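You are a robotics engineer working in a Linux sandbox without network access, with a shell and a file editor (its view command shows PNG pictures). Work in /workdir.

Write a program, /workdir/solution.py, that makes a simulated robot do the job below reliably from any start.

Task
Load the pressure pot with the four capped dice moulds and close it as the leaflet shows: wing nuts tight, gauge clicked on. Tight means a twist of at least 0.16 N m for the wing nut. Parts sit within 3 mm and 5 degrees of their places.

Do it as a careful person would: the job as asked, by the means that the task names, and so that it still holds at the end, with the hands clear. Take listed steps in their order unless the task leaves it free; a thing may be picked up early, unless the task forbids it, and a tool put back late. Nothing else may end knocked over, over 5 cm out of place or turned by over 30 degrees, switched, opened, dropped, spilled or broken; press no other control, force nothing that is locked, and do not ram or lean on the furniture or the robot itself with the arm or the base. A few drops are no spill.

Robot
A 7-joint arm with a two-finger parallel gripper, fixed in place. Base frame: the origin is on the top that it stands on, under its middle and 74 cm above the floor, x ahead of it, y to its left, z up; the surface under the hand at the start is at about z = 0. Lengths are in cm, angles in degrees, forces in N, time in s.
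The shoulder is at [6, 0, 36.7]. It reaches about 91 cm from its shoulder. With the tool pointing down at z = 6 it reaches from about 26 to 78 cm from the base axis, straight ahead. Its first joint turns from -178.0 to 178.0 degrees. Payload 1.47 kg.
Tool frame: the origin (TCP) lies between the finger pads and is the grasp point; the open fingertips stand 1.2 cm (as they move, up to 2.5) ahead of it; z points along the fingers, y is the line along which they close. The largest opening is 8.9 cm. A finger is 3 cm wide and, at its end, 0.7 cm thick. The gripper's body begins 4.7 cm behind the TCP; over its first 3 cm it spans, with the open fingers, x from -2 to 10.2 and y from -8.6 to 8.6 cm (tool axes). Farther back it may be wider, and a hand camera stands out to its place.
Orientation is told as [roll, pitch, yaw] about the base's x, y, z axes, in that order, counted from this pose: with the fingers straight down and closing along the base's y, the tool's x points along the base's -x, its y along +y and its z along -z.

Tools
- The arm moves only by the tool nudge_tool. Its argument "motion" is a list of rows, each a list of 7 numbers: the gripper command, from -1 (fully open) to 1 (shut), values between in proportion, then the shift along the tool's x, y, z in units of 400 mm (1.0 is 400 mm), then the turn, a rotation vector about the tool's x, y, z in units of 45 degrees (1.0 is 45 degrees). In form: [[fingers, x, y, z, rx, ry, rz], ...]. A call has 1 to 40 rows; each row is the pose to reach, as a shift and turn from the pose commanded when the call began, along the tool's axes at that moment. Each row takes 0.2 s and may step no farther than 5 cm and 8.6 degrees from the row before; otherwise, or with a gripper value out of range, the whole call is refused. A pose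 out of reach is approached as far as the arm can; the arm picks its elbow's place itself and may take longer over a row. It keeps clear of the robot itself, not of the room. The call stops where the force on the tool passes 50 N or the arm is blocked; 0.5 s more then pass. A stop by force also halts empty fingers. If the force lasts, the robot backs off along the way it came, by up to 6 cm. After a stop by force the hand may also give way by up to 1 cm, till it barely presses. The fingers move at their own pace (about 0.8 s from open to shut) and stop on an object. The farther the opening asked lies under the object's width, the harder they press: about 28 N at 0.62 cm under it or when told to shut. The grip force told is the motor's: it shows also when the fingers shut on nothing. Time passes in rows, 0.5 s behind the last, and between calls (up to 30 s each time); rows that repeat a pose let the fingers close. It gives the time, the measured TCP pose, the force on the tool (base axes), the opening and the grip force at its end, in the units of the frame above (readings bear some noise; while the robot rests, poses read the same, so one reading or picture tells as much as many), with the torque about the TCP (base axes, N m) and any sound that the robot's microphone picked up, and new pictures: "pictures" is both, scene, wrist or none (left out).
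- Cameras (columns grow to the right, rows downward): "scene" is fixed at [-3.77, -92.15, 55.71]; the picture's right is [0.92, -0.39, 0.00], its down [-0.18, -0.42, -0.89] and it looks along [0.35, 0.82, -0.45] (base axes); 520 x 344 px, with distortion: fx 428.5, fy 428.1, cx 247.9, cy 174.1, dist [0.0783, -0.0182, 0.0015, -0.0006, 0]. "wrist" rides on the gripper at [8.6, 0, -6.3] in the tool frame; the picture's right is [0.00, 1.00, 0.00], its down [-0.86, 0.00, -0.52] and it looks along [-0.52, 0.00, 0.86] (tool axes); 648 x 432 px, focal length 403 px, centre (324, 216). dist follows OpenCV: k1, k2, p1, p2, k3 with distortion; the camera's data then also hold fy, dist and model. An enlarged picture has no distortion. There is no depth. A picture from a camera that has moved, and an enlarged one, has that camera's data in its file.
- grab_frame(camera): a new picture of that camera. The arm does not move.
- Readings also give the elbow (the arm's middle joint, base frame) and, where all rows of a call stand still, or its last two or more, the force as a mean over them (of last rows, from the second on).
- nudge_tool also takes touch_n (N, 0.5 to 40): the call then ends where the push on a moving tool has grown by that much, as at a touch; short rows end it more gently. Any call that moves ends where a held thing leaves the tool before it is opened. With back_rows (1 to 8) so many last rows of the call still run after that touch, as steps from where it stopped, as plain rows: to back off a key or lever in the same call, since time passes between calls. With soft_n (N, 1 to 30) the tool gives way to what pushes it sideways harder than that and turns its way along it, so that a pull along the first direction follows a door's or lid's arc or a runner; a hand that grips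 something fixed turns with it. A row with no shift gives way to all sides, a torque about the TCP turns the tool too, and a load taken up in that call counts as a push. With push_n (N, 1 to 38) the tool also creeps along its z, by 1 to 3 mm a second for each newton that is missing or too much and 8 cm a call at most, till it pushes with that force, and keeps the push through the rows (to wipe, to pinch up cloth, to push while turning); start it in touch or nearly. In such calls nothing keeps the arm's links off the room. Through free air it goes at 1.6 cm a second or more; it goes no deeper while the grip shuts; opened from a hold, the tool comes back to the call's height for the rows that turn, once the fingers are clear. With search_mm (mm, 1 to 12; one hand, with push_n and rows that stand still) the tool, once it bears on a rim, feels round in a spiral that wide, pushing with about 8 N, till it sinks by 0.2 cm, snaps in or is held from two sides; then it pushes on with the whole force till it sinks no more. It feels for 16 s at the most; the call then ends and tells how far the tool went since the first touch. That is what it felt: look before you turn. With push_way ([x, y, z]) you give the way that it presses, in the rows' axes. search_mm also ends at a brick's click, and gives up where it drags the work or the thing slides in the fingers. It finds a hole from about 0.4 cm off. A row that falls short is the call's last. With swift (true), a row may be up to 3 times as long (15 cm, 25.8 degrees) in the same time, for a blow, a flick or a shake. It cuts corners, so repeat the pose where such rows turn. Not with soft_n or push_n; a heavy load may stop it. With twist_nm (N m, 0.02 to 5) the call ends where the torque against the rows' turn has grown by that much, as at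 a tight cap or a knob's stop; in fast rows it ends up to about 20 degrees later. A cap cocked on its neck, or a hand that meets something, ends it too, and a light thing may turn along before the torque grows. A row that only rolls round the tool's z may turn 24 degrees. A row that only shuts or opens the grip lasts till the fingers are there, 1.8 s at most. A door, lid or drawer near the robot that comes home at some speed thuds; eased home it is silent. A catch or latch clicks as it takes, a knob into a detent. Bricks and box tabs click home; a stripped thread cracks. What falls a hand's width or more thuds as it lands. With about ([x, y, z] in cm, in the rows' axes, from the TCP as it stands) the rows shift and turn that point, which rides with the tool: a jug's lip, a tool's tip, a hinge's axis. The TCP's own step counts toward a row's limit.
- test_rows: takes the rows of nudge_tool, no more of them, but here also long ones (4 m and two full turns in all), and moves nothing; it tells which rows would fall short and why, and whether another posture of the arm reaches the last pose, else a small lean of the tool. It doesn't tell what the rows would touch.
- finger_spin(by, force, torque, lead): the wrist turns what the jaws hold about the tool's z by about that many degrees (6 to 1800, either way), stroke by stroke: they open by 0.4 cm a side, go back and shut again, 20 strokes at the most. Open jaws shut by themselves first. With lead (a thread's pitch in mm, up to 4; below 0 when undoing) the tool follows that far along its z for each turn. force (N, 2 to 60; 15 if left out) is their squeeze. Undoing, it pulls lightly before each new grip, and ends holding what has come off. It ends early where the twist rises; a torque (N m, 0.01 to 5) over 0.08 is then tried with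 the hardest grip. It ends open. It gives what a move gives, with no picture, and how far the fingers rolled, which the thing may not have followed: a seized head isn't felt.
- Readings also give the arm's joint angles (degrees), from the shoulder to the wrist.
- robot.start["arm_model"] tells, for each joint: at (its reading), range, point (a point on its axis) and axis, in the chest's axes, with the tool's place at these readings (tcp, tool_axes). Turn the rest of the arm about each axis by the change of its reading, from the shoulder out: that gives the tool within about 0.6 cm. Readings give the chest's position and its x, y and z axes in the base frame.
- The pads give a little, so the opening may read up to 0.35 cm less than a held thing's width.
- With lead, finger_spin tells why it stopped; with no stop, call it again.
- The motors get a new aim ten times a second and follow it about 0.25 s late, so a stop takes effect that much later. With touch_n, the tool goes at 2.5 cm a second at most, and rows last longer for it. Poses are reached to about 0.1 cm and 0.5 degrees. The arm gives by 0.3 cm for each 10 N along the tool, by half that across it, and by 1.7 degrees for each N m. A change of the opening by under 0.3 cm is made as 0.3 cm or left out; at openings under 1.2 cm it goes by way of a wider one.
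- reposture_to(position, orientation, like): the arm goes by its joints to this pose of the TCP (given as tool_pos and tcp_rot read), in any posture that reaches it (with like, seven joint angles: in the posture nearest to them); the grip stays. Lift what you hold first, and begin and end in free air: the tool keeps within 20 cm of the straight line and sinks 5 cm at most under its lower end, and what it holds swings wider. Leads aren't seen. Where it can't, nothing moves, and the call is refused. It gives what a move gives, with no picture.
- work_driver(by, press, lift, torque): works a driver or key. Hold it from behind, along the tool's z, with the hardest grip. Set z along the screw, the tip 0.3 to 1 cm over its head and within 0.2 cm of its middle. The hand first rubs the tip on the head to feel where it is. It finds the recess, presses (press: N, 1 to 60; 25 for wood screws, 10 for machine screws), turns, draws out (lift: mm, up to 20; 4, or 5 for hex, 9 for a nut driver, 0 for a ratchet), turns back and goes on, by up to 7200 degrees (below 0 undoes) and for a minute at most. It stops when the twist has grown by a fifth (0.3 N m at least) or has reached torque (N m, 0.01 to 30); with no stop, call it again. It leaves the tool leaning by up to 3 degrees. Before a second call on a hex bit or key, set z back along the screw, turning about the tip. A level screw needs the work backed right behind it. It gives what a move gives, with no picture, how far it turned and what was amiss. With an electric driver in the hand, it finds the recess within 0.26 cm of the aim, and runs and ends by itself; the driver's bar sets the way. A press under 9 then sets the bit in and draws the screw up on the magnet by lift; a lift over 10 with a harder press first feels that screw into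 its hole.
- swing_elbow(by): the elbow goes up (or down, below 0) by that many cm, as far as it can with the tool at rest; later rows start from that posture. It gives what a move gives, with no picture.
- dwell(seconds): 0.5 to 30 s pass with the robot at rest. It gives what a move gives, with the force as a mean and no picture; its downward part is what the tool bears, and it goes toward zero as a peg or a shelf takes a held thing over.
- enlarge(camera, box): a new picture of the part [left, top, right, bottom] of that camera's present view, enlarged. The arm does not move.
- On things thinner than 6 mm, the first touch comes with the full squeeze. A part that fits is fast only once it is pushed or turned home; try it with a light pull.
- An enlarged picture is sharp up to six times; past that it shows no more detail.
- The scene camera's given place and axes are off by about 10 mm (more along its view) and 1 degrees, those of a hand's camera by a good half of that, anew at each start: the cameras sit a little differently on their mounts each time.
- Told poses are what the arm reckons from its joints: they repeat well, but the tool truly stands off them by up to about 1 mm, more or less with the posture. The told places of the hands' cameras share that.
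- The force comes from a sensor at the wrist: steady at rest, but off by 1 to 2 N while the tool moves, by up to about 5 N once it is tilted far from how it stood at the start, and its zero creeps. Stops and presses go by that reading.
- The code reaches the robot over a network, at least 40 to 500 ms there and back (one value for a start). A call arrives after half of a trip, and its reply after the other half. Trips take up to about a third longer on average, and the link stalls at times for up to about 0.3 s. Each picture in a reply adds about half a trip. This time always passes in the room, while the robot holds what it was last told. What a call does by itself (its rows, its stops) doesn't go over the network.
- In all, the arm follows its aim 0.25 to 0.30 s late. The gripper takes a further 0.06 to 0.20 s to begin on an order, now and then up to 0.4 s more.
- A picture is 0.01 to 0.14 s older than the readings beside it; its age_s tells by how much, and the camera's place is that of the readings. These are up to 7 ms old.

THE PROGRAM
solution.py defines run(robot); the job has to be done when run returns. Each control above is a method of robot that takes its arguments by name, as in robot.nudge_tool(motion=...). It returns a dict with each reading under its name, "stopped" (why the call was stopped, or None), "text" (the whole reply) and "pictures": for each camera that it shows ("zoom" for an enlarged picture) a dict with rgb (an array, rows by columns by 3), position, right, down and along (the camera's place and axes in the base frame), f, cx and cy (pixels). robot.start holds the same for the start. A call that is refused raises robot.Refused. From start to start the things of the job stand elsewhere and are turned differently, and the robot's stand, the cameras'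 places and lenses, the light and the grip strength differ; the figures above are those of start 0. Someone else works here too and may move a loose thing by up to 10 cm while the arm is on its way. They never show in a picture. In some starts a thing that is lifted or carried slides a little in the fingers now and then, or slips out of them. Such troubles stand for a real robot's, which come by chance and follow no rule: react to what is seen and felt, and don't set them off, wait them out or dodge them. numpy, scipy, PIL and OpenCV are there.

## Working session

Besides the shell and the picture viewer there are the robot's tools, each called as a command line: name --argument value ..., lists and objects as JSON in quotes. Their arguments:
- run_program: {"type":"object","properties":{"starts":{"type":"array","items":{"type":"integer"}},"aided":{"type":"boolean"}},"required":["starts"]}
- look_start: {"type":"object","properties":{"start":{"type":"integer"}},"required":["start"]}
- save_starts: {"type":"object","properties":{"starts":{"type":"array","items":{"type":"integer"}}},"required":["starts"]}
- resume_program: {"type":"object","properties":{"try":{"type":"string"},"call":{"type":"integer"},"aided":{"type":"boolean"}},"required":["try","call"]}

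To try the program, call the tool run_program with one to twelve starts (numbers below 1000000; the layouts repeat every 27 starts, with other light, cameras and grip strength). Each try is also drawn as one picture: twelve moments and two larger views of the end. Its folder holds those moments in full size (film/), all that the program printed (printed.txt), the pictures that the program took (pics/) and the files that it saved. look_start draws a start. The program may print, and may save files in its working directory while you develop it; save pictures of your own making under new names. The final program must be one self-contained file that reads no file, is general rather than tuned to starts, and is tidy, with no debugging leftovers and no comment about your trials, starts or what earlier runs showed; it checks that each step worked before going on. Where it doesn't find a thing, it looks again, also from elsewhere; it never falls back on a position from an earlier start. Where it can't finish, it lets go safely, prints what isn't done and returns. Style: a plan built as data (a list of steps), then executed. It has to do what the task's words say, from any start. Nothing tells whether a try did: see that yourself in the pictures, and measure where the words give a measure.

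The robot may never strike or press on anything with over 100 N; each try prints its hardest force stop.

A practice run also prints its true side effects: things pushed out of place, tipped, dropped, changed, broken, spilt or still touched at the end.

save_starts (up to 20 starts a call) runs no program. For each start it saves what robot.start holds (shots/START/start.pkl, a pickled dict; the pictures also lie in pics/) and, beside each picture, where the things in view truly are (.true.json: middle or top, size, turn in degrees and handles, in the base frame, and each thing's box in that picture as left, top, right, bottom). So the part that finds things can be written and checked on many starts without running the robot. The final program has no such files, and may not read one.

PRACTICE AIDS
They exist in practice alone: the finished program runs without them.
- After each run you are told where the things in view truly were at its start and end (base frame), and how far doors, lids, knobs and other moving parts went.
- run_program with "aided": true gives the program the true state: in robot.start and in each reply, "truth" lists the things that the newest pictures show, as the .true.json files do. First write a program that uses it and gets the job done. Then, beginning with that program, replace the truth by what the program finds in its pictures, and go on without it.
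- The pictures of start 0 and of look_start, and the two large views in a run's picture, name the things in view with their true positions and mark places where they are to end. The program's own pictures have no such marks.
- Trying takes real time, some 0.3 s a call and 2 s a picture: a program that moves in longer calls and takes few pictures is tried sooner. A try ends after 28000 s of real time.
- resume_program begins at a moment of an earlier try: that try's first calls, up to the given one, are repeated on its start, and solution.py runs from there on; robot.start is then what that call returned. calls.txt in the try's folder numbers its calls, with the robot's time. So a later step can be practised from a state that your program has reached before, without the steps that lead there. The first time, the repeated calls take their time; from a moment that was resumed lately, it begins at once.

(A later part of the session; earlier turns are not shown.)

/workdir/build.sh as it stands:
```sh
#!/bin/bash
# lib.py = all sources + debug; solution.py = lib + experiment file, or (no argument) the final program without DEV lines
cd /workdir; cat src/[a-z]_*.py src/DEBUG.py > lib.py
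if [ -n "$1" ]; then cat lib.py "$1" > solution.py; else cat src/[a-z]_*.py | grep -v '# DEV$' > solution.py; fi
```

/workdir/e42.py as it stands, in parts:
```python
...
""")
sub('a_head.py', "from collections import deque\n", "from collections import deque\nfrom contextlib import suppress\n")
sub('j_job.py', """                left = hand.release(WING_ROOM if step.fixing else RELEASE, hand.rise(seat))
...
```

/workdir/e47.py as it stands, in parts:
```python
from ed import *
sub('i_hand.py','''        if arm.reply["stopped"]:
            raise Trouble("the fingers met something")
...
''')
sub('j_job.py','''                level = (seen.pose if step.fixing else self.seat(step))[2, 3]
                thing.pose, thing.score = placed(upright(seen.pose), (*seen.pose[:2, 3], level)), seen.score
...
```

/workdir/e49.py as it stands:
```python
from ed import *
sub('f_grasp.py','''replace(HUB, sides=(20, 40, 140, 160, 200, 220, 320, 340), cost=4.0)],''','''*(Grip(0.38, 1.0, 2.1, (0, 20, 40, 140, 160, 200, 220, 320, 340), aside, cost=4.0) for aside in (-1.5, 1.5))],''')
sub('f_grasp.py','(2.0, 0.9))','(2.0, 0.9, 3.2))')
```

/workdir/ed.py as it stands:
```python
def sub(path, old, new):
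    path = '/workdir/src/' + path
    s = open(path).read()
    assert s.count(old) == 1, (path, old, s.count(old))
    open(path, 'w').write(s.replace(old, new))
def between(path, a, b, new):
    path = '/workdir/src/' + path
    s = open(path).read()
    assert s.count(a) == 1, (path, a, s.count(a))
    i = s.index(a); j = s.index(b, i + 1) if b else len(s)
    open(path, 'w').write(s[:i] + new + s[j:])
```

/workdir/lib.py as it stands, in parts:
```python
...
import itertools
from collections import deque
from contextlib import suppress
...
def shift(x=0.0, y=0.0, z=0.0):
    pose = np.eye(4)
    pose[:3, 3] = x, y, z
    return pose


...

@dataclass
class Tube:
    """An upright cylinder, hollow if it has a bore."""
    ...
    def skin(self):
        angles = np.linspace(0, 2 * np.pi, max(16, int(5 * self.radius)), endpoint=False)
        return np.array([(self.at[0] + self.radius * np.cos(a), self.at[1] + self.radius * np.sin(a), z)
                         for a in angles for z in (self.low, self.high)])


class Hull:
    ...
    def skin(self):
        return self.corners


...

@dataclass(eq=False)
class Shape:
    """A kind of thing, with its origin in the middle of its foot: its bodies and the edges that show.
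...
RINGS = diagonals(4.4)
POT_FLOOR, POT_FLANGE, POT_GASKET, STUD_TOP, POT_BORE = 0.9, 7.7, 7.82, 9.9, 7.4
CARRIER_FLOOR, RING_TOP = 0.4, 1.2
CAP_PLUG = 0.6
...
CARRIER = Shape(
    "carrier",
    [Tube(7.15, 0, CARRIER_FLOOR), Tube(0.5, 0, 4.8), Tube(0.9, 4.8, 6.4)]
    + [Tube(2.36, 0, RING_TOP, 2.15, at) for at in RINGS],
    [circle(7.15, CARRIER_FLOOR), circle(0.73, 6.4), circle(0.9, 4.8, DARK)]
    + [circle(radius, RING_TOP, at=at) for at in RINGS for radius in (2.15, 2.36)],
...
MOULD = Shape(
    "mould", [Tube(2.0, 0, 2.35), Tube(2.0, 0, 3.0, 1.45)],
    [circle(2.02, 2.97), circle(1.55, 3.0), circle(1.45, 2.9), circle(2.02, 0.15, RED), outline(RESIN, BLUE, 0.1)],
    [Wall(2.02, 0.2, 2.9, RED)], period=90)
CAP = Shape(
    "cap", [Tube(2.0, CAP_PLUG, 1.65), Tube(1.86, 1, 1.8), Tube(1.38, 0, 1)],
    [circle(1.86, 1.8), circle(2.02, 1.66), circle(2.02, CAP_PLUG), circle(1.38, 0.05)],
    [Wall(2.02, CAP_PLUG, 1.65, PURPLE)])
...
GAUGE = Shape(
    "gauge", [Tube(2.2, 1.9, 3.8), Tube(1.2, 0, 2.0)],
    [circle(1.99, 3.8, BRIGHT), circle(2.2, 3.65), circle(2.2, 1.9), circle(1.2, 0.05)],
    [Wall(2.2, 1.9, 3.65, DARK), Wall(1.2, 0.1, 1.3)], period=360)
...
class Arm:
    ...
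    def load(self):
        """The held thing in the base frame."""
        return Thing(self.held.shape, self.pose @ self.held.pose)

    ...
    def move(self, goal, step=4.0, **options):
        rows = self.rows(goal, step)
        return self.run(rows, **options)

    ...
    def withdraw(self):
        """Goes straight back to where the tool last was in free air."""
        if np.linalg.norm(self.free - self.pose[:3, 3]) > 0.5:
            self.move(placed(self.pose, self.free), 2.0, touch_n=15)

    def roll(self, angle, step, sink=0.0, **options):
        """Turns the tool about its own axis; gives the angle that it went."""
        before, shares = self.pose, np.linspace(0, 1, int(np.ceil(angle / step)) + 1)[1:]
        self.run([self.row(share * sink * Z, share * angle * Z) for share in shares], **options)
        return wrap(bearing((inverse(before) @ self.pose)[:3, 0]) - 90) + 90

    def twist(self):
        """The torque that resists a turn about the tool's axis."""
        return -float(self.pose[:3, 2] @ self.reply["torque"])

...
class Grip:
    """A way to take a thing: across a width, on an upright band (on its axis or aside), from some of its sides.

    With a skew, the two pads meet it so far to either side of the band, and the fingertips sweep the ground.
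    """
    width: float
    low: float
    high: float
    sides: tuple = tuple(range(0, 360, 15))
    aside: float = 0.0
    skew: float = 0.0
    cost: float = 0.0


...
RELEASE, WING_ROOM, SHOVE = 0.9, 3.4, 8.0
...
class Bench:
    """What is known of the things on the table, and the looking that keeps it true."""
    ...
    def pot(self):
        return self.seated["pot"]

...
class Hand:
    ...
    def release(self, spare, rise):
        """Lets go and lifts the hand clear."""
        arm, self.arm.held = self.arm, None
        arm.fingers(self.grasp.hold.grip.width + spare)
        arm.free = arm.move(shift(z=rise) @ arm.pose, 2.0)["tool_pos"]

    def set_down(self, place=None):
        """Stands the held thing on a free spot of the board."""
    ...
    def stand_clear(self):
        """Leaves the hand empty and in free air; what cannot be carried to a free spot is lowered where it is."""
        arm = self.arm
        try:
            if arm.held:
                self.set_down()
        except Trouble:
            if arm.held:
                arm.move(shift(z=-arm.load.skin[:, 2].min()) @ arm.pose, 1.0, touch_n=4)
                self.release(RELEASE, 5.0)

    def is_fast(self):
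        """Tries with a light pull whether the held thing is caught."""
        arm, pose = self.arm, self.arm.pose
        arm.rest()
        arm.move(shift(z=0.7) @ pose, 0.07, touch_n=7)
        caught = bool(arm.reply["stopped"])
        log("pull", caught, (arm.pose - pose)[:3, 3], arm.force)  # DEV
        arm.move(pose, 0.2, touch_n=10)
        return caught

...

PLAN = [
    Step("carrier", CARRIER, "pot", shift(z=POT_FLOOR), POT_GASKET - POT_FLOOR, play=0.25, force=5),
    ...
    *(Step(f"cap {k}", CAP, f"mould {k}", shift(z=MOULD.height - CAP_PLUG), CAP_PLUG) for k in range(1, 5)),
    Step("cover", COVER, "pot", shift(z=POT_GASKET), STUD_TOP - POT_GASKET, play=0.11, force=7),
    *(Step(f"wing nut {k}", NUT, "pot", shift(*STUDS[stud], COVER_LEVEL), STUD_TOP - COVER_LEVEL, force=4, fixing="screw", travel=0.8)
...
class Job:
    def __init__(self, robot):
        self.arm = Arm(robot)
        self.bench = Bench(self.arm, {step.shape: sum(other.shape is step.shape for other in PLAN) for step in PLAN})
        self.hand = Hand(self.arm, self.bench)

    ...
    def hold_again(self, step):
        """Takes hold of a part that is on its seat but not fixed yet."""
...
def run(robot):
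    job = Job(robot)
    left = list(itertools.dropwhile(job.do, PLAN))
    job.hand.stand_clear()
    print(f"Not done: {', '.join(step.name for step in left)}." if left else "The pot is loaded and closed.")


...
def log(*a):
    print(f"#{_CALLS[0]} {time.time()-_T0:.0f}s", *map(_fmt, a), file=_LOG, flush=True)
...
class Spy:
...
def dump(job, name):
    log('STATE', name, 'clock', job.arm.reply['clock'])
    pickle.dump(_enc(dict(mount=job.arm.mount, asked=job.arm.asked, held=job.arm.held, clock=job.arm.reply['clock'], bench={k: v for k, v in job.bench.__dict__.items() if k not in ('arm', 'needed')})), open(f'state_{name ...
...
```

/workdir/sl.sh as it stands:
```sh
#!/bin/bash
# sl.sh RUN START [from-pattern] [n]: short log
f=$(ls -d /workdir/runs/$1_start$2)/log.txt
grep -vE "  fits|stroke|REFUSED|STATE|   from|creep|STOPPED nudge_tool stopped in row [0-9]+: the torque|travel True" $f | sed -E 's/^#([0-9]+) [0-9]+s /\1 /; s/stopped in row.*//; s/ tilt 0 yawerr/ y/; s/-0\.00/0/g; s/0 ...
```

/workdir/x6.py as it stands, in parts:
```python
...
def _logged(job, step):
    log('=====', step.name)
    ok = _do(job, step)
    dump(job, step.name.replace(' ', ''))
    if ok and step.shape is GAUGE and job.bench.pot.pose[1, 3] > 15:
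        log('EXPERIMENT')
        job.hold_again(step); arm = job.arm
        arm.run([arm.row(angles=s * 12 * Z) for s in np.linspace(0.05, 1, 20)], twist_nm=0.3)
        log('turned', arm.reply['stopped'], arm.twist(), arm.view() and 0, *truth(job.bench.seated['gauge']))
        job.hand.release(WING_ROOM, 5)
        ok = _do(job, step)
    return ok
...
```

```bash
cd /workdir; ./sl.sh 034 3 goal 100 150 | grep -vE "hover|gripped|in hand"; echo; ./sl.sh 034 9 goal 100 150 | grep -vE "hover|gripped|in hand"
```

```text
53 ===== goal 180
60 inspect cap 2 [44.11 27.23 1.90] tilt 0 score .82 | err [.01 .03 0] y 0
60 REGRASP pick 60 put 30 res 90
71 grip 3.83 26.40 [.15 .45 .20] [0 -.02 -.01]
83 SLID | err [0 .02 .07] tilt 86 yawerr 0
95 inspect cap 2 [41.03 14.06 3.00] tilt 90.25 score .80 | err [.03 -.04 0] tilt 90 yawerr 0
95 REGRASP pick 19.75 put 45.00 res 155.00
109 grip 3.80 22.80 [-.36 .17 1.75] [-.02 -.04 .05]
133 inspect cap 2 [41.85 13.01 1.90] tilt 180 score .69 | err [.05 .01 0] tilt 180 yawerr 0
133 THERE after 2
133 ===== goal 0
140 inspect cap 2 [41.84 12.99 1.90] tilt 180 score .68 | err [.04 -.01 0] tilt 180 yawerr 0
140 REGRASP pick 60 put 30 res 90
150 grip 3.83 26.30 [-.27 .43 1.70] [-.02 .03 .01]
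173 inspect cap 2 [42.76 14.26 2.98] tilt 89.86 score .84 | err [.06 -.04 -.02] tilt 90 yawerr 0
173 REGRASP pick 19.86 put 39.00 res 31.00
186 grip 3.80 20.90 [.13 .24 .34] [-.05 -.05 -.01]
208 inspect cap 2 [41.86 13.75 1.90] tilt 0 score .83 | err [.06 .05 0] y 0
208 THERE after 2
208 ===== goal 180
215 inspect cap 2 [37.53 22.12 1.90] tilt 0 score .74 | err [.03 .02 0] y 0
215 REGRASP pick 60 put 30 res 90
224 grip 3.83 26.40 [-.10 .79 .23] [0 -.01 0]
248 inspect cap 2 [42.81 23.89 2.99] tilt 90.25 score .76 | err [.01 -.01 -.01] tilt 90 yawerr 0
248 REGRASP pick 29.75 put 48.00 res 168.00
261 grip 3.80 21.00 [-.10 .55 .35] [.04 -.04 .05]
285 inspect cap 2 [43.43 25.04 1.90] tilt 180 score .65 | err [.03 .04 0] tilt 180 yawerr 0
285 THERE after 2
285 ===== goal 0
292 inspect cap 2 [43.43 25.03 1.90] tilt 180 score .70 | err [.03 .03 0] tilt 180 yawerr 0
292 REGRASP pick 60 put 30 res 90
301 grip 3.80 21.00 [-.13 .66 .44] [-.02 -.02 .02]
323 inspect cap 2 [43.96 25.16 2.98] tilt 89.94 score .87 | err [.06 .06 -.02] tilt 90 yawerr 0
323 REGRASP pick 29.94 put 60 res 0
333 grip 3.80 21.10 [-.13 .71 .10] [.04 -.04 -.01]
357 inspect cap 2 [43.36 24.60 1.90] tilt 0 score .80 | err [.06 0 0] y 0
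357 THERE after 2
357 END

62 ===== goal 180
70 inspect cap 2 [37.39 29.53 1.90] tilt 0 score .71 | err [-.11 .03 0] y 0
70 REGRASP pick 60 put 30 res 90
82 grip 3.84 16.80 [.04 -.09 -.57] [.02 -.05 .03]
108 inspect cap 2 [42.57 28.45 2.99] tilt 89.58 score .66 | err [-.03 -.05 -.01] tilt 90 yawerr 0
108 REGRASP pick 30.42 put 48.00 res 168.00
119 grip 3.80 16.20 [-.43 -.57 -.11] [-.01 -.02 .06]
142 inspect cap 2 [43.14 29.63 1.90] tilt 180 score .60 | err [-.06 -.07 0] tilt 180 yawerr 0
142 THERE after 2
142 ===== goal 0
149 inspect cap 2 [43.15 29.67 1.90] tilt 180 score .67 | err [-.05 -.03 0] tilt 180 yawerr 0
149 REGRASP pick 60 put 30 res 90
158 grip 3.88 20.50 [-1.04 -.56 -.02] [.06 .01 -.07]
183 inspect cap 2 [43.52 29.92 3.00] tilt 90.08 score .85 | err [-.08 .02 0] tilt 90 yawerr 0
183 REGRASP pick 30.08 put 60 res 0
191 grip 3.80 15.90 [-.61 -.18 -.12] [-.02 -.01 0]
215 inspect cap 2 [43.12 29.18 1.90] tilt 0 score .72 | err [-.08 -.02 0] y 0
215 THERE after 2
215 ===== goal 180
224 inspect cap 2 [40.44 17.39 1.90] tilt 0 score .79 | err [-.06 -.01 0] y 0
224 REGRASP pick 60 put 30 res 90
238 grip 3.88 16.90 [-.15 .59 .21] [.07 -.04 -.01]
264 inspect cap 2 [39.60 -24.11 3.00] tilt 90.11 score .72 | err [0 .09 0] tilt 90 yawerr 0
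264 REGRASP pick 19.89 put 58.00 res 168.00
274 grip 3.80 16.80 [-.77 .31 -.23] [-.01 .05 .03]
295 inspect cap 2 [39.80 -23.59 1.90] tilt 180 score .68 | err [0 .01 0] tilt 180 yawerr 0
295 THERE after 2
295 ===== goal 0
302 inspect cap 2 [39.80 -23.57 1.90] tilt 180 score .72 | err [0 .03 0] tilt 180 yawerr 0
302 REGRASP pick 60 put 30 res 90
314 grip 3.88 21.20 [-.51 .13 .34] [.01 .01 -.12]
341 inspect cap 2 [40.48 -22.51 2.98] tilt 90.12 score .62 | err [-.12 -.01 -.02] tilt 90 yawerr 0
341 REGRASP pick 30.12 put 35.00 res 25.00
352 grip 3.80 16.60 [-.73 -.16 -.62] [.09 -.04 0]
362 SLID | err [-.10 -.03 -.08] tilt 24 yawerr 0
374 inspect cap 2 [40.01 -23.32 1.90] tilt 0 score .83 | err [.01 .08 0] y 0
374 THERE after 2
374 END
```

```bash
cd /workdir && cat > e50.py <<'E'
from ed import *
between('i_hand.py','''        try:
            if arm.held:
                self.set_down()''','''    def is_fast''','''        with suppress(Trouble, arm.robot.Refused):
            arm.withdraw()
            if arm.held:
                self.set_down()
        if arm.held:
            with suppress(Slip):
                arm.move(shift(z=-arm.load.skin[:, 2].min()) @ arm.pose, 1.0, touch_n=4)
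            self.release(RELEASE, 5.0)

''')
between('j_job.py','PLAN = [','    Step("cover"','''# A step that comes up a second time is looked over, and only done again if its part has come off.
CAPPING = [Step(f"cap {k}", CAP, f"mould {k}", shift(z=MOULD.height - CAP_PLUG), CAP_PLUG) for k in range(1, 5)]
PLAN = [
    Step("carrier", CARRIER, "pot", shift(z=POT_FLOOR), POT_GASKET - POT_FLOOR, play=0.25, force=5),
    *(Step(f"mould {k}", MOULD, "carrier", shift(*at, CARRIER_FLOOR), RING_TOP - CARRIER_FLOOR)
      for k, at in enumerate(RINGS, 1)),
    *CAPPING,
    *CAPPING[:-1],
''')
sub('j_job.py','''@dataclass
class Step:''','''@dataclass(eq=False)
class Step:''')
sub('j_job.py','Bench(self.arm, {step.shape: sum(other.shape is step.shape for other in PLAN) for step in PLAN})','Bench(self.arm, Counter(step.shape for step in set(PLAN)))')
sub('a_head.py','from collections import deque','from collections import Counter, deque')
sub('j_job.py','''    left = list(itertools.dropwhile(job.do, PLAN))
    job.hand.stand_clear()
    print(f"Not done: {', '.join(step.name for step in left)}." if left else "The pot is loaded and closed.")''','''    left = dict.fromkeys(step.name for step in itertools.dropwhile(job.do, PLAN))
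    job.hand.stand_clear()
    print(f"Not done: {', '.join(left)}." if left else "The pot is loaded and closed.")''')
sub('f_grasp.py','''    With a skew, the two pads meet it so far to either side of the band, and the fingertips sweep the ground.
''','''    With a skew, the two pads meet it so far to either side of the band, and the fingertips sweep the ground.
    One with a cost is a last resort, in which the closing jaws turn the thing into line.
''')
E
python e50.py; cat > x9.py <<'E'

_run, _do = run, Job.do
def _logged(job, step):
    log('=====', step.name)
    ok = _do(job, step)
    dump(job, step.name.replace(' ', ''))
    if ok and step.shape is GAUGE and job.bench.pot.pose[1, 3] > 5:
        for nut in PLAN[-5:-3]:
            log('EXPERIMENT', nut.name)
            try:
                job.hand.shunned = []; job.hold_again(nut); arm = job.arm; zero = arm.twist(); a = 0
                for k in range(12):
                    a += arm.roll(1.5, 0.75); log('retest', a, arm.twist() - zero, arm.opening)
                    if arm.twist() - zero > 0.3: break
            except Trouble as e: log('TROUBLE', e)
            job.hand.release(WING_ROOM, 5)
    return ok
Job.do = _logged
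def run(robot):
    _run(Spy(robot))
    import resource; log('END cpu', time.process_time(), 'MB', resource.getrusage(resource.RUSAGE_SELF).ru_maxrss // 1024)
E
./build.sh x9.py && python -c "
import lib; print([s.name for s in lib.PLAN], {k.name:v for k,v in lib.Counter(s.shape for s in set(lib.PLAN)).items()})"
```

```text
['carrier', 'mould 1', 'mould 2', 'mould 3', 'mould 4', 'cap 1', 'cap 2', 'cap 3', 'cap 4', 'cap 1', 'cap 2', 'cap 3', 'cover', 'wing nut 1', 'wing nut 2', 'wing nut 3', 'wing nut 4', 'gauge'] {'mould': 4, 'cap': 4, 'wing nut': 4, 'carrier': 1, 'gauge': 1, 'cover': 1}
```

```bash
cd /workdir && sed -i "s/    dump(job, step.name.replace(' ', ''))/    import os; name = step.name.replace(' ', ''); dump(job, name + 'b' * os.path.exists(f'state_{name}.pkl'))/" x9.py && ./build.sh x9.py && python -c "import ast;ast.parse(open('solution.py').read())" && echo ok
```

```text
ok
```

run_program --starts '[62,57,58,59,65,40,41,42,43,44,47,53]'

```text
start 62: the program ran to its end; ended at 1948 s after 1047 calls; force stops 0; side effects: none; picture: runs/035_start62/film.png
truly, at the start (base frame, cm): mould carrier middle [37.8, 6.0, 4.2], turned -135.0 degrees; dice mould middle [48.1, 21.9, 2.5], turned 45.0 degrees; mould cap middle [63.8, 14.7, 1.1], turned -77.0 degrees; dice mould middle [42.9, 16.7, 2.5], turned 45.0 degrees; mould cap middle [56.3, 3.2, 1.9], turned 45.0 degrees; dice mould middle [53.4, 16.6, 2.5], turned 45.0 degrees; mould cap middle [64.6, -0.8, 1.9], turned 23.0 degrees; dice mould middle [48.2, 11.4, 2.5], turned 45.0 degrees; mould cap middle [44.1, -6.4, 1.9], turned 170.0 degrees; pot cover middle [11.9, -34.1, 3.5], turned 135.0 degrees; wing nut middle [-6.7, -22.2, 1.1], turned -44.0 degrees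; wing nut middle [-13.6, -27.7, 1.1], turned -127.0 degrees; wing nut middle [0.2, -22.1, 2.1], turned 5.0 degrees; wing nut middle [-7.6, -36.2, 2.1], turned -144.0 degrees; pressure gauge middle [37.2, -22.8, 2.9], turned 112.0 degrees; pressure pot middle [25.8, -11.7, 6.0], turned -135.0 degrees
truly, at the end (base frame, cm): pot cover middle [25.9, -11.6, 11.2], turned -134.0 degrees; wing nut middle [34.8, -11.5, 10.5], turned 158.0 degrees; wing nut middle [16.8, -11.7, 10.5], turned 165.0 degrees; wing nut middle [25.7, -2.6, 10.5], turned -150.0 degrees; wing nut middle [25.9, -20.6, 10.5], turned 101.0 degrees; pressure gauge middle [25.9, -11.6, 14.3], turned -132.0 degrees; pressure pot middle [25.8, -11.6, 6.0], turned -134.0 degrees; blue carrying board middle [28.3, -14.2, 0.5], turned -135.0 degrees; pot leaflet middle [47.5, -36.1, 13.3], turned -134.0 degrees
The pot is loaded and closed.

start 57: the program ran to its end; ended at 1733 s after 999 calls; force stops 0; side effects: none; picture: runs/035_start57/film.png
truly, at the start (base frame, cm): mould carrier middle [22.5, 11.0, 4.2], turned -90.0 degrees; mould cap middle [35.1, 30.5, 1.9], turned -114.0 degrees; mould cap middle [37.5, 22.1, 1.9], turned 90.0 degrees; dice mould middle [26.0, 29.5, 2.5], turned 90.0 degrees; mould cap middle [44.1, 27.2, 1.9], turned 67.0 degrees; dice mould middle [29.2, 23.1, 2.5], turned -128.0 degrees; mould cap middle [36.7, 6.1, 1.9], turned -18.0 degrees; pot cover middle [38.4, -50.2, 3.5], turned -38.0 degrees; wing nut middle [19.0, -36.5, 2.1], turned -76.0 degrees; wing nut middle [8.9, -28.8, 1.1], turned 161.0 degrees; wing nut middle [15.7, -25.2, 2.1], turned -124.0 degrees; wing nut middle [18.2, -50.5, 2.1], turned -30.0 degrees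; pressure gauge middle [38.3, -28.8, 2.9], turned -115.0 degrees; pot leaflet middle [59.5, -9.5, 13.3], turned -88.0 degrees; pressure pot middle [26.5, -10.0, 6.0], turned -90.0 degrees; blue carrying board middle [30.0, -10.0, 0.5], turned -90.0 degrees
truly, at the end (base frame, cm): pot cover middle [26.6, -10.0, 11.3], turned -89.0 degrees; wing nut middle [33.0, -16.3, 10.5], turned 2.0 degrees; wing nut middle [32.8, -3.5, 10.5], turned 95.0 degrees; wing nut middle [20.2, -16.4, 10.5], turned 58.0 degrees; wing nut middle [20.1, -3.7, 10.5], turned -63.0 degrees; pressure gauge middle [26.6, -10.0, 14.3], turned -89.0 degrees; pressure pot middle [26.5, -10.0, 6.0], turned -89.0 degrees; blue carrying board middle [30.0, -10.0, 0.5], turned -90.0 degrees; pot leaflet middle [59.5, -9.5, 13.3], turned -88.0 degrees
cover: it has slipped out of the fingers
The pot is loaded and closed.

start 58: the program ran to its end; ended at 1821 s after 1008 calls; force stops 0; side effects: none; picture: runs/035_start58/film.png
truly, at the start (base frame, cm): mould carrier middle [22.5, 11.0, 4.2], turned -90.0 degrees; dice mould middle [18.5, 29.5, 2.5], turned 90.0 degrees; mould cap middle [34.4, 26.8, 1.9], turned 126.0 degrees; dice mould middle [18.5, 22.1, 2.5], turned 90.0 degrees; mould cap middle [33.1, 36.5, 0.9], turned 91.0 degrees; dice mould middle [26.0, 29.5, 2.5], turned 90.0 degrees; mould cap middle [40.6, 34.8, 1.5], turned 41.0 degrees; dice mould middle [26.0, 22.1, 2.5], turned 90.0 degrees; mould cap middle [41.6, -16.2, 1.9], turned -30.0 degrees; pot cover middle [39.4, -49.4, 3.5], turned 16.0 degrees; wing nut middle [22.2, -31.4, 2.1], turned -158.0 degrees; wing nut middle [9.4, -46.5, 1.1], turned -110.0 degrees; wing nut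 middle [22.4, -50.2, 2.1], turned -84.0 degrees; pressure gauge middle [42.2, -0.9, 2.9], turned -112.0 degrees; pressure pot middle [26.5, -10.0, 6.0], turned -90.0 degrees
truly, at the end (base frame, cm): pot cover middle [26.6, -10.0, 11.2], turned -90.0 degrees; wing nut middle [32.9, -3.6, 10.5], turned 153.0 degrees; wing nut middle [20.2, -16.3, 10.5], turned -150.0 degrees; wing nut middle [32.9, -16.4, 10.5], turned 157.0 degrees; wing nut middle [20.2, -3.6, 10.5], turned 121.0 degrees; pressure gauge middle [26.6, -10.0, 14.3], turned -91.0 degrees; pressure pot middle [26.6, -10.0, 6.0], turned -90.0 degrees; blue carrying board middle [30.0, -10.0, 0.5], turned -90.0 degrees; pot leaflet middle [59.1, -11.2, 13.3], turned -88.0 degrees
The pot is loaded and closed.

start 59: the program ran to its end; ended at 2430 s after 1210 calls; force stops 0; side effects: none; picture: runs/035_start59/film.png
truly, at the start (base frame, cm): mould carrier middle [22.5, 31.0, 4.2], turned -90.0 degrees; dice mould middle [18.5, 49.5, 2.5], turned 90.0 degrees; mould cap middle [33.3, 51.4, 1.9], turned -86.0 degrees; dice mould middle [18.5, 42.1, 2.5], turned 90.0 degrees; mould cap middle [38.2, 37.6, 1.9], turned 148.0 degrees; dice mould middle [26.0, 49.5, 2.5], turned 90.0 degrees; mould cap middle [45.8, 35.4, 1.9], turned -79.0 degrees; dice mould middle [26.0, 42.1, 2.5], turned 90.0 degrees; mould cap middle [33.7, 28.9, 1.9], turned 164.0 degrees; pot cover middle [35.0, -22.5, 3.5], turned -90.0 degrees; pressure gauge middle [42.6, 4.5, 2.9], turned -160.0 degrees; pot leaflet middle [58.5, 10.0, 13.3], turned -90.0 degrees; pressure pot middle [26.5, 10.0, 6.0], turned -90.0 degrees; blue carrying board middle [30.0, 10.0, 0.5], turned -90.0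 degrees
truly, at the end (base frame, cm): pot cover middle [26.4, 10.1, 11.3], turned -90.0 degrees; wing nut middle [20.1, 16.5, 10.5], turned 116.0 degrees; wing nut middle [32.8, 16.4, 10.5], turned -62.0 degrees; wing nut middle [20.1, 3.7, 10.5], turned -35.0 degrees; wing nut middle [32.8, 3.7, 10.5], turned -61.0 degrees; pressure gauge middle [26.4, 10.1, 14.3], turned -90.0 degrees; pressure pot middle [26.4, 10.1, 6.0], turned -90.0 degrees; blue carrying board middle [30.0, 10.1, 0.5], turned -90.0 degrees; pot leaflet middle [58.5, 10.0, 13.3], turned -90.0 degrees
carrier: it is no longer where it was
wing nut 2: it is no longer where it was
gauge: it has not snapped in
The pot is loaded and closed.

start 65: the program ran to its end; ended at 2319 s after 1052 calls; force stops 0; side effects: none; picture: runs/035_start65/film.png
truly, at the start (base frame, cm): mould carrier middle [22.5, 11.0, 4.2], turned -90.0 degrees; dice mould middle [18.5, 29.5, 2.5], turned 90.0 degrees; mould cap middle [33.5, 38.4, 0.9], turned -170.0 degrees; dice mould middle [18.5, 22.1, 2.5], turned 90.0 degrees; mould cap middle [37.5, 22.1, 1.9], turned 90.0 degrees; dice mould middle [38.9, 31.6, 2.5], turned 82.0 degrees; mould cap middle [44.4, 24.7, 1.9], turned 47.0 degrees; dice mould middle [30.2, 22.3, 2.5], turned -77.0 degrees; mould cap middle [43.9, 4.8, 1.9], turned 178.0 degrees; pot cover middle [35.0, -42.5, 3.5], turned -90.0 degrees; wing nut middle [9.1, -29.9, 1.1], turned 99.0 degrees; wing nut middle [8.9, -46.8, 1.1], turned -85.0 degrees; wing nut middle [19.0, -24.1, 2.1], turned 14.0 degrees; wing nut middle [12.7, -54.5, 1.5], turned -104.0 degrees; pressure gauge middle [41.6, -12.9, 2.9], turned -101.0 degrees; pot leaflet middle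 [58.8, -10.2, 13.3], turned -89.0 degrees
truly, at the end (base frame, cm): pot cover middle [26.5, -10.0, 11.3], turned -90.0 degrees; wing nut middle [32.9, -3.6, 10.5], turned 15.0 degrees; wing nut middle [20.2, -3.6, 10.5], turned -62.0 degrees; wing nut middle [32.9, -16.4, 10.5], turned -42.0 degrees; wing nut middle [20.1, -16.3, 10.5], turned -140.0 degrees; pressure gauge middle [26.5, -10.0, 14.3], turned -89.0 degrees; pressure pot middle [26.5, -10.0, 6.0], turned -90.0 degrees; blue carrying board middle [30.0, -10.0, 0.5], turned -90.0 degrees; pot leaflet middle [58.8, -10.2, 13.3], turned -89.0 degrees
carrier: it has slipped out of the fingers
The pot is loaded and closed.

start 40: the program ran to its end; ended at 1737 s after 997 calls; force stops 0; side effects: none; picture: runs/035_start40/film.png
truly, at the start (base frame, cm): mould carrier middle [22.5, 11.0, 4.2], turned -90.0 degrees; mould cap middle [35.6, 29.7, 1.9], turned -88.0 degrees; dice mould middle [26.0, 22.6, 2.5], turned -171.0 degrees; mould cap middle [44.9, 19.5, 1.9], turned 68.0 degrees; dice mould middle [34.6, 37.2, 1.5], turned -67.0 degrees; pot cover middle [35.8, -50.5, 3.5], turned -167.0 degrees; wing nut middle [9.5, -44.7, 1.1], turned -58.0 degrees; wing nut middle [16.4, -32.1, 2.1], turned -4.0 degrees; wing nut middle [10.6, -34.9, 1.1], turned -5.0 degrees; wing nut middle [18.3, -53.6, 2.1], turned 143.0 degrees; pressure gauge middle [34.9, -27.6, 2.9], turned -78.0 degrees; pressure pot middle [26.5, -10.0, 6.0], turned -90.0 degrees; blue carrying board middle [30.0, -10.0, 0.5], turned -90.0 degrees
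truly, at the end (base frame, cm): pot cover middle [26.5, -10.1, 11.3], turned -90.0 degrees; wing nut middle [20.2, -16.4, 10.5], turned 20.0 degrees; wing nut middle [20.2, -3.7, 10.5], turned 121.0 degrees; wing nut middle [32.9, -3.7, 10.5], turned -84.0 degrees; wing nut middle [32.9, -16.4, 10.5], turned -29.0 degrees; pressure gauge middle [26.5, -10.1, 14.3], turned -88.0 degrees; pressure pot middle [26.5, -10.0, 6.0], turned -90.0 degrees; blue carrying board middle [30.0, -10.0, 0.5], turned -90.0 degrees; pot leaflet middle [59.9, -10.0, 13.3], turned -91.0 degrees
The pot is loaded and closed.

start 41: the program ran to its end; ended at 2019 s after 1131 calls; force stops 0; side effects: none; picture: runs/035_start41/film.png
truly, at the start (base frame, cm): mould carrier middle [22.5, 11.0, 4.2], turned -90.0 degrees; dice mould middle [18.5, 29.5, 2.5], turned 90.0 degrees; mould cap middle [35.4, 32.3, 1.9], turned 117.0 degrees; dice mould middle [18.5, 22.1, 2.5], turned 90.0 degrees; mould cap middle [37.5, 22.1, 1.9], turned 90.0 degrees; dice mould middle [25.9, 25.3, 2.5], turned 2.0 degrees; mould cap middle [48.3, 19.3, 1.4], turned -152.0 degrees; dice mould middle [32.5, 38.7, 1.5], turned 102.0 degrees; mould cap middle [37.9, 12.1, 1.9], turned 57.0 degrees; pot cover middle [37.3, -48.2, 3.5], turned 115.0 degrees; wing nut middle [11.5, -35.4, 1.2], turned -148.0 degrees; wing nut middle [11.7, -45.4, 1.3], turned 177.0 degrees; wing nut middle [14.7, -24.5, 2.1], turned -21.0 degrees; wing nut middle [26.3, -28.0, 2.1], turned 40.0 degrees; pressure gauge middle [43.7, -4.8, 2.9], turned -106.0 degrees; pot leaflet middle [58.5, -10.0, 13.3], turned -90.0 degrees
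truly, at the end (base frame, cm): pot cover middle [26.4, -9.9, 11.3], turned -89.0 degrees; wing nut middle [20.2, -16.3, 10.5], turned 55.0 degrees; wing nut middle [32.8, -3.5, 10.5], turned -145.0 degrees; wing nut middle [32.9, -16.2, 10.5], turned -53.0 degrees; wing nut middle [20.1, -3.6, 10.5], turned 116.0 degrees; pressure gauge middle [26.4, -9.9, 14.3], turned -89.0 degrees; pressure pot middle [26.5, -9.9, 6.0], turned -90.0 degrees; blue carrying board middle [30.0, -10.0, 0.5], turned -90.0 degrees; pot leaflet middle [58.5, -10.0, 13.3], turned -90.0 degrees
cap 1: it has slipped out of the fingers
wing nut 3: it has slipped out of the fingers
The pot is loaded and closed.

start 42: the program ran to its end; ended at 4140 s after 2028 calls; force stops 0; side effects: none; picture: runs/035_start42/film.png
truly, at the start (base frame, cm): mould carrier middle [22.5, 11.0, 4.2], turned -90.0 degrees; mould cap middle [33.6, 28.6, 1.9], turned -1.0 degrees; dice mould middle [18.5, 22.1, 2.5], turned 90.0 degrees; mould cap middle [37.5, 22.1, 1.9], turned 90.0 degrees; dice mould middle [28.2, 26.2, 2.5], turned -86.0 degrees; mould cap middle [45.8, 35.0, 1.4], turned -77.0 degrees; dice mould middle [36.1, 35.7, 2.0], turned 99.0 degrees; pot cover middle [43.3, -47.5, 3.5], turned 90.0 degrees; wing nut middle [10.2, -29.8, 0.7], turned 98.0 degrees; wing nut middle [24.5, -25.3, 2.1], turned -96.0 degrees; wing nut middle [10.8, -22.6, 0.8], turned -85.0 degrees; wing nut middle [13.6, -50.9, 2.1], turned -144.0 degrees; pressure gauge middle [32.3, -25.2, 2.9], turned 157.0 degrees; pot leaflet middle [59.1, -9.6, 13.3], turned -89.0 degrees; pressure pot middle [26.5, -10.0, 6.0], turned -90.0 degrees; blue carrying board middle [30.0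, -10.0, 0.5], turned -90.0 degrees
truly, at the end (base frame, cm): pot cover middle [26.6, -10.0, 11.3], turned -90.0 degrees; wing nut middle [20.2, -3.6, 10.5], turned -63.0 degrees; wing nut middle [32.9, -3.6, 10.5], turned 71.0 degrees; wing nut middle [11.6, -18.7, 0.8], turned -131.0 degrees; wing nut middle [32.9, -16.4, 10.5], turned -108.0 degrees; pressure gauge middle [32.3, -25.2, 2.9], turned 157.0 degrees; pressure pot middle [26.5, -10.0, 6.0], turned -90.0 degrees; blue carrying board middle [30.0, -10.0, 0.5], turned -90.0 degrees; pot leaflet middle [59.1, -9.6, 13.3], turned -89.0 degrees
cap 4: it has slipped out of the fingers
cap 4: it has slipped out of the fingers
wing nut 2: it has slipped out of the fingers
wing nut 2: it has slipped out of the fingers
wing nut 4: it does not come to stand upright
wing nut 4: there is no way to grasp it
wing nut 4: there is no way to grasp it
wing nut 4: there is no way to grasp it
wing nut 4: there is no way to grasp it
wing nut 4: there is no way to grasp it
wing nut 4: there is no way to grasp it
wing nut 4: there is no way to grasp it
wing nut 4: there is no way to grasp it
wing nut 4: there is no way to grasp it
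wing nut 4: there is no way to grasp it
wing nut 4: there is no way to grasp it
Not done: wing nut 4, gauge.

start 43: the program ran to its end; ended at 2115 s after 966 calls; force stops 0; side effects: none; picture: runs/035_start43/film.png
truly, at the start (base frame, cm): mould carrier middle [22.5, 11.0, 4.2], turned -90.0 degrees; dice mould middle [18.5, 29.5, 2.5], turned 90.0 degrees; mould cap middle [36.9, 32.6, 1.9], turned 119.0 degrees; dice mould middle [18.5, 22.1, 2.5], turned 90.0 degrees; mould cap middle [34.7, 22.8, 1.9], turned -94.0 degrees; dice mould middle [32.4, 39.4, 1.5], turned -99.0 degrees; mould cap middle [44.2, 35.0, 1.4], turned 67.0 degrees; dice mould middle [26.0, 22.1, 2.5], turned 90.0 degrees; mould cap middle [41.5, 4.5, 1.9], turned 118.0 degrees; pot cover middle [37.5, -48.9, 3.5], turned -160.0 degrees; wing nut middle [22.2, -25.8, 2.1], turned -155.0 degrees; wing nut middle [8.8, -33.3, 1.1], turned 85.0 degrees; wing nut middle [9.4, -45.3, 1.1], turned 125.0 degrees; wing nut middle [20.9, -53.2, 2.1], turned 160.0 degrees; pressure gauge middle [29.3, -25.9, 2.9], turned 145.0 degrees; pressure pot middle [26.5, -10.0, 6.0], turned -90.0 degrees
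truly, at the end (base frame, cm): pot cover middle [26.6, -10.1, 11.3], turned -90.0 degrees; wing nut middle [20.2, -3.6, 10.5], turned 118.0 degrees; wing nut middle [20.1, -16.4, 10.5], turned -127.0 degrees; wing nut middle [32.9, -3.6, 10.5], turned 25.0 degrees; wing nut middle [32.9, -16.4, 10.5], turned 18.0 degrees; pressure gauge middle [26.6, -10.1, 14.3], turned -89.0 degrees; pressure pot middle [26.5, -10.0, 6.0], turned -90.0 degrees; blue carrying board middle [30.0, -10.0, 0.5], turned -90.0 degrees; pot leaflet middle [59.7, -10.9, 13.3], turned -91.0 degrees
The pot is loaded and closed.

start 44: the program ran to its end; ended at 2589 s after 1532 calls; force stops 0; side effects: none; picture: runs/035_start44/film.png
truly, at the start (base frame, cm): mould carrier middle [22.5, 11.0, 4.2], turned -90.0 degrees; mould cap middle [33.7, 29.4, 1.9], turned 40.0 degrees; mould cap middle [37.5, 22.1, 1.9], turned 90.0 degrees; dice mould middle [32.1, 39.5, 1.5], turned 43.0 degrees; mould cap middle [46.5, 15.8, 1.9], turned 173.0 degrees; dice mould middle [26.0, 22.1, 2.5], turned 90.0 degrees; mould cap middle [40.2, -3.1, 1.9], turned -93.0 degrees; pot cover middle [37.3, -48.9, 3.5], turned 30.0 degrees; wing nut middle [20.3, -24.4, 2.1], turned 13.0 degrees; wing nut middle [11.4, -36.2, 1.1], turned -86.0 degrees; wing nut middle [11.5, -46.2, 1.2], turned 2.0 degrees; wing nut middle [12.0, -51.0, 1.5], turned 167.0 degrees; pressure gauge middle [33.9, -24.1, 2.9], turned 4.0 degrees; pot leaflet middle [59.2, -11.0, 13.3], turned -92.0 degrees; pressure pot middle [26.5, -10.0, 6.0], turned -90.0 degrees; blue carrying board middle [30.0, -10.0, 0.5], turned -90.0 degrees
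truly, at the end (base frame, cm): pot cover middle [26.5, -10.1, 11.3], turned -90.0 degrees; wing nut middle [32.9, -16.4, 10.5], turned 107.0 degrees; wing nut middle [20.1, -16.4, 10.5], turned 58.0 degrees; wing nut middle [32.9, -3.7, 10.5], turned -137.0 degrees; wing nut middle [20.1, -3.7, 10.5], turned 120.0 degrees; pressure gauge middle [26.5, -10.1, 14.3], turned -92.0 degrees; pressure pot middle [26.5, -10.0, 6.0], turned -90.0 degrees; blue carrying board middle [30.0, -10.0, 0.5], turned -90.0 degrees; pot leaflet middle [59.2, -11.0, 13.3], turned -92.0 degrees
mould 2: it does not sit in its place
cap 1: the fingers do not get round it
wing nut 4: it has slipped out of the fingers
The pot is loaded and closed.

start 47: the program ran to its end; ended at 2334 s after 1332 calls; force stops 0; side effects: none; picture: runs/035_start47/film.png
truly, at the start (base frame, cm): mould carrier middle [22.5, 21.0, 4.2], turned -90.0 degrees; mould cap middle [38.4, 41.1, 1.9], turned 173.0 degrees; dice mould middle [32.0, 32.2, 2.5], turned 91.0 degrees; mould cap middle [47.9, 33.7, 1.5], turned -41.0 degrees; dice mould middle [26.0, 32.1, 2.5], turned 90.0 degrees; pot cover middle [39.4, -39.2, 3.5], turned -122.0 degrees; wing nut middle [18.9, -15.8, 2.1], turned -71.0 degrees; wing nut middle [12.0, -14.7, 1.6], turned -173.0 degrees; wing nut middle [9.9, -33.1, 0.7], turned -101.0 degrees; wing nut middle [10.9, -43.8, 0.8], turned -90.0 degrees; pressure gauge middle [32.0, -20.0, 2.9], turned -35.0 degrees; pot leaflet middle [59.9, -2.0, 13.3], turned -91.0 degrees; pressure pot middle [26.5, 0.0, 6.0], turned -90.0 degrees; blue carrying board middle [30.0, 0.0, 0.5], turned -90.0 degrees
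truly, at the end (base frame, cm): pot cover middle [26.5, 0.0, 11.3], turned -90.0 degrees; wing nut middle [32.9, -6.3, 10.5], turned -45.0 degrees; wing nut middle [32.8, 6.4, 10.5], turned -37.0 degrees; wing nut middle [20.2, -6.4, 10.5], turned 23.0 degrees; wing nut middle [20.1, 6.4, 10.5], turned -104.0 degrees; pressure gauge middle [26.5, 0.0, 14.3], turned -89.0 degrees; pressure pot middle [26.5, 0.0, 6.0], turned -90.0 degrees; blue carrying board middle [30.0, 0.0, 0.5], turned -90.0 degrees; pot leaflet middle [59.9, -2.0, 13.3], turned -91.0 degrees
mould 2: it is no longer where it was
The pot is loaded and closed.

start 53: the program ran to its end; ended at 3910 s after 2063 calls; force stops 0; side effects: none; picture: runs/035_start53/film.png
truly, at the start (base frame, cm): mould carrier middle [22.5, 41.0, 4.2], turned -90.0 degrees; dice mould middle [18.5, 59.5, 2.5], turned 90.0 degrees; mould cap middle [36.9, 61.8, 1.9], turned 96.0 degrees; dice mould middle [18.5, 52.1, 2.5], turned 90.0 degrees; mould cap middle [35.5, 53.8, 1.9], turned -73.0 degrees; dice mould middle [26.0, 59.5, 2.5], turned 90.0 degrees; mould cap middle [46.7, 51.5, 1.9], turned 80.0 degrees; dice mould middle [32.1, 68.8, 1.5], turned 172.0 degrees; mould cap middle [44.8, 40.4, 1.9], turned 59.0 degrees; pot cover middle [41.2, -18.2, 3.5], turned -109.0 degrees; wing nut middle [16.7, 6.2, 2.1], turned -106.0 degrees; wing nut middle [23.4, -25.9, 0.7], turned 15.0 degrees; pressure gauge middle [41.6, 27.6, 2.9], turned -2.0 degrees; pressure pot middle [26.5, 20.0, 6.0], turned -90.0 degrees; blue carrying board middle [30.0, 20.0, 0.5], turned -90.0 degrees
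truly, at the end (base frame, cm): pot cover middle [26.5, 19.9, 11.3], turned -90.0 degrees; wing nut middle [19.5, 2.0, 1.7], turned 15.0 degrees; wing nut middle [20.1, 26.3, 10.5], turned -30.0 degrees; wing nut middle [32.9, 13.7, 10.5], turned 129.0 degrees; wing nut middle [32.8, 26.4, 10.5], turned 104.0 degrees; pressure gauge middle [41.6, 27.6, 2.9], turned -2.0 degrees; pressure pot middle [26.5, 20.0, 6.0], turned -90.0 degrees; blue carrying board middle [30.0, 20.0, 0.5], turned -90.0 degrees; pot leaflet middle [59.1, 19.8, 13.3], turned -88.0 degrees
wing nut 2: there is no way to it
wing nut 2: it has slipped out of the fingers
wing nut 3: it has slipped out of the fingers
wing nut 3: it has slipped out of the fingers
wing nut 3: it has slipped out of the fingers
wing nut 4: there is no way to grasp it
wing nut 4: there is no way to grasp it
wing nut 4: there is no way to grasp it
wing nut 4: there is no way to grasp it
wing nut 4: there is no way to grasp it
wing nut 4: there is no way to grasp it
wing nut 4: there is no way to grasp it
wing nut 4: there is no way to grasp it
wing nut 4: there is no way to grasp it
wing nut 4: there is no way to grasp it
wing nut 4: there is no way to grasp it
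wing nut 4: there is no way to grasp it
Not done: wing nut 4, gauge.
```

```bash
cd /workdir; ./sl.sh 035 42 "===== wing nut 1" 400 150 | grep -vE "hover|gripped|in hand|^[0-9]+ down|pull|base|STOPPED" | sed -E 's/mount.*//' | head -90
```

```text
769 ===== wing nut 1
776 inspect wing nut 2 [13.62 -50.90 2.10] tilt 0 score .80
788 grip 1.68 20 [-.43 -.74 -.34] [-.01 -.04 .07]
847 pot [26.69 -10.04 8.82] -90.05 .80 moved [.07 -.05] -.13 
854 check wing nut 1 [-.03 -.06 -.05] [-.21 -.35 -17.92] .82
854 ===== wing nut 2
862 inspect wing nut 2 [10.26 -29.79 .73] tilt 121.00 score .80
862 REGRASP 4.00 60 90
872 grip 4.02 20.10 [-.10 -.48 -.45] [-.07 .02 .05]
876 TROUBLE wing nut 2 it has slipped out of the fingers
876 SLIP at [10.18 -29.69 5.68] 121.00
886 pot [26.71 -10.02 8.81] -90.01 .79 moved [.02 .02] .04 
893 inspect wing nut 2 [7.56 -29.69 .73] tilt 121.00 score .78
893 REGRASP 4.00 60 90
903 grip 4.02 20.70 [.12 -.60 -.69] [.03 -.02 .02]
906 TROUBLE wing nut 2 it has slipped out of the fingers
906 SLIP at [7.63 -29.66 5.82] 121.40
916 pot [26.67 -10.03 8.81] -90.04 .78 moved [-.04 -.01] -.03 
925 inspect wing nut 2 [7.85 -29.59 .84] tilt 90 score .76
925 REGRASP 3.95 90 25.00
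941 grip 3.94 16.10 [-.06 -.68 -.41] [.04 .04 -.18]
961 inspect wing nut 2 [16.43 -36.96 2.10] tilt 0 score .73
972 grip 1.68 19.80 [-.17 -.78 -.17] [.10 .01 -.03]
1042 pot [26.68 -10.03 8.81] -90.03 .75 moved [.01 0] .02 
1050 check wing nut 2 [.02 -.04 -.03] [-.25 -.06 27.16] .81
1050 ===== wing nut 3
1059 inspect wing nut 2 [24.52 -25.30 2.10] tilt 0 score .79
1069 grip 1.68 19.20 [.08 -.52 -.47] [-.01 -.02 .01]
1130 pot [26.70 -10.02 8.81] -90.03 .74 moved [.02 0] 0 
1137 check wing nut 3 [0 -.07 .02] [-.35 .17 -18.85] .82
1137 ===== wing nut 4
1145 inspect wing nut 2 [10.89 -22.62 .84] tilt 90 score .67
1145 REGRASP .38 100 12.00
1157 grip 0 20.70 [2.12 -2.35 .67] [.02 .01 -.01]
1184 inspect wing nut 2 [15.69 -31.11 3.49] tilt 134.85 score .15
1217 pot [26.71 -10.07 8.80] -90.36 .77 moved [.02 -.06] -.05 
1223 survey [('gau', 32, -25, .67), ('win', 12, -22, .58)]
1231 inspect wing nut 2 [10.99 -21.91 .84] tilt 90 score .79
1231 REGRASP .38 100 12.00
1244 grip 0 19.00 [2.34 -2.03 .79] [-.02 .01 -.08]
1262 SLID
1275 inspect wing nut 2 [17.89 -32.05 4.37] tilt 115.28 score .11
1307 pot [26.71 -10.04 8.80] -90.33 .77 moved [-.03 -.03] -.55 
1314 survey [('gau', 32, -25, .67), ('win', 12, -21, .63)]
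1324 inspect wing nut 2 [11.63 -20.52 .84] tilt 90 score .76
1324 REGRASP .38 100 12.00
1332 grip 0 18.50 [2.27 -2.37 .39] [-.04 .02 .04]
1352 SLID
1364 inspect wing nut 2 [15.76 -30.89 3.68] tilt 135.34 score .12
1397 pot [26.69 -10.05 8.79] -90.26 .77 moved [.03 -.05] -.51 
1404 survey [('gau', 32, -25, .72), ('win', 12, -20, .62)]
1413 inspect wing nut 2 [11.86 -19.86 .84] tilt 90 score .74
1413 REGRASP .38 100 12.00
1424 grip 0 19.70 [2.46 -2.78 .64] [.04 -.03 -.04]
1452 inspect wing nut 2 [15.71 -31.56 3.57] tilt 135.44 score .12
1485 pot [26.70 -10.05 8.79] -90.35 .79 moved [.01 0] -.34 
1492 survey [('gau', 32, -25, .66), ('win', 12, -19, .55)]
1501 inspect wing nut 2 [11.60 -18.98 .84] tilt 90 score .74
1501 REGRASP .38 90 25.00
1513 grip 0 21.30 [2.54 -3.15 .51] [-.07 -.04 -.05]
1531 SLID
1535 TROUBLE wing nut 4 it does not come to stand upright
1545 pot [26.69 -10.07 8.79] -90.24 .77 moved [-.01 -.02] .11 
1553 inspect wing nut 2 [19.00 -31.00 6.84] tilt 119.12 score .13
1596 pot [26.70 -10.04 8.78] -90.15 .79 moved [.02 -.02] .18 
1602 survey [('gau', 32, -25, .68), ('win', 12, -19, .53)]
1610 inspect wing nut 2 [11.71 -18.54 .84] tilt 90 score .73
1610 REGRASP .38 90 25.00
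1624 grip 0 20.10 [4.73 -3.65 1.96] [.05 -.04 -.06]
1644 SLID
1656 inspect wing nut 2 [16.37 -30.07 4.50] tilt 94.74 score .16
1696 pot [26.69 -10.03 8.78] -90.30 .78 moved [0 -.04] -.47 
1703 survey [('gau', 32, -25, .73), ('win', 12, -20, .54)]
1713 inspect wing nut 2 [11.67 -18.75 .84] tilt 90 score .78
1714 TROUBLE wing nut 4 there is no way to grasp it
1723 pot [26.67 -10.02 8.78] -89.92 .78 moved [-.02 .02] .38 
1733 inspect wing nut 2 [11.65 -18.76 .84] tilt 90 score .81
1734 TROUBLE wing nut 4 there is no way to grasp it
1775 pot [26.68 -10.01 8.77] -90.02 .80 moved [.02 -.02] -.37 
1782 survey [('gau', 32, -25, .72), ('win', 12, -19, .52)]
1792 inspect wing nut 2 [11.69 -18.77 .84] tilt 90 score .80
1793 TROUBLE wing nut 4 there is no way to grasp it
1802 pot [26.68 -10.02 8.77] -89.89 .78 moved [.01 -.01] .13 
1812 inspect wing nut 2 [11.65 -18.76 .84] tilt 90 score .72
1813 TROUBLE wing nut 4 there is no way to grasp it
1822 pot [26.68 -10.02 8.77] -90.04 .78 moved [0 0] -.15 
1832 inspect wing nut 2 [11.66 -18.76 .84] tilt 90 score .73
1833 TROUBLE wing nut 4 there is no way to grasp it
1842 pot [26.67 -10.03 8.76] -89.91 .79 moved [-.01 -.01] .13 
1852 inspect wing nut 2 [11.68 -18.75 .84] tilt 90 score .76
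```

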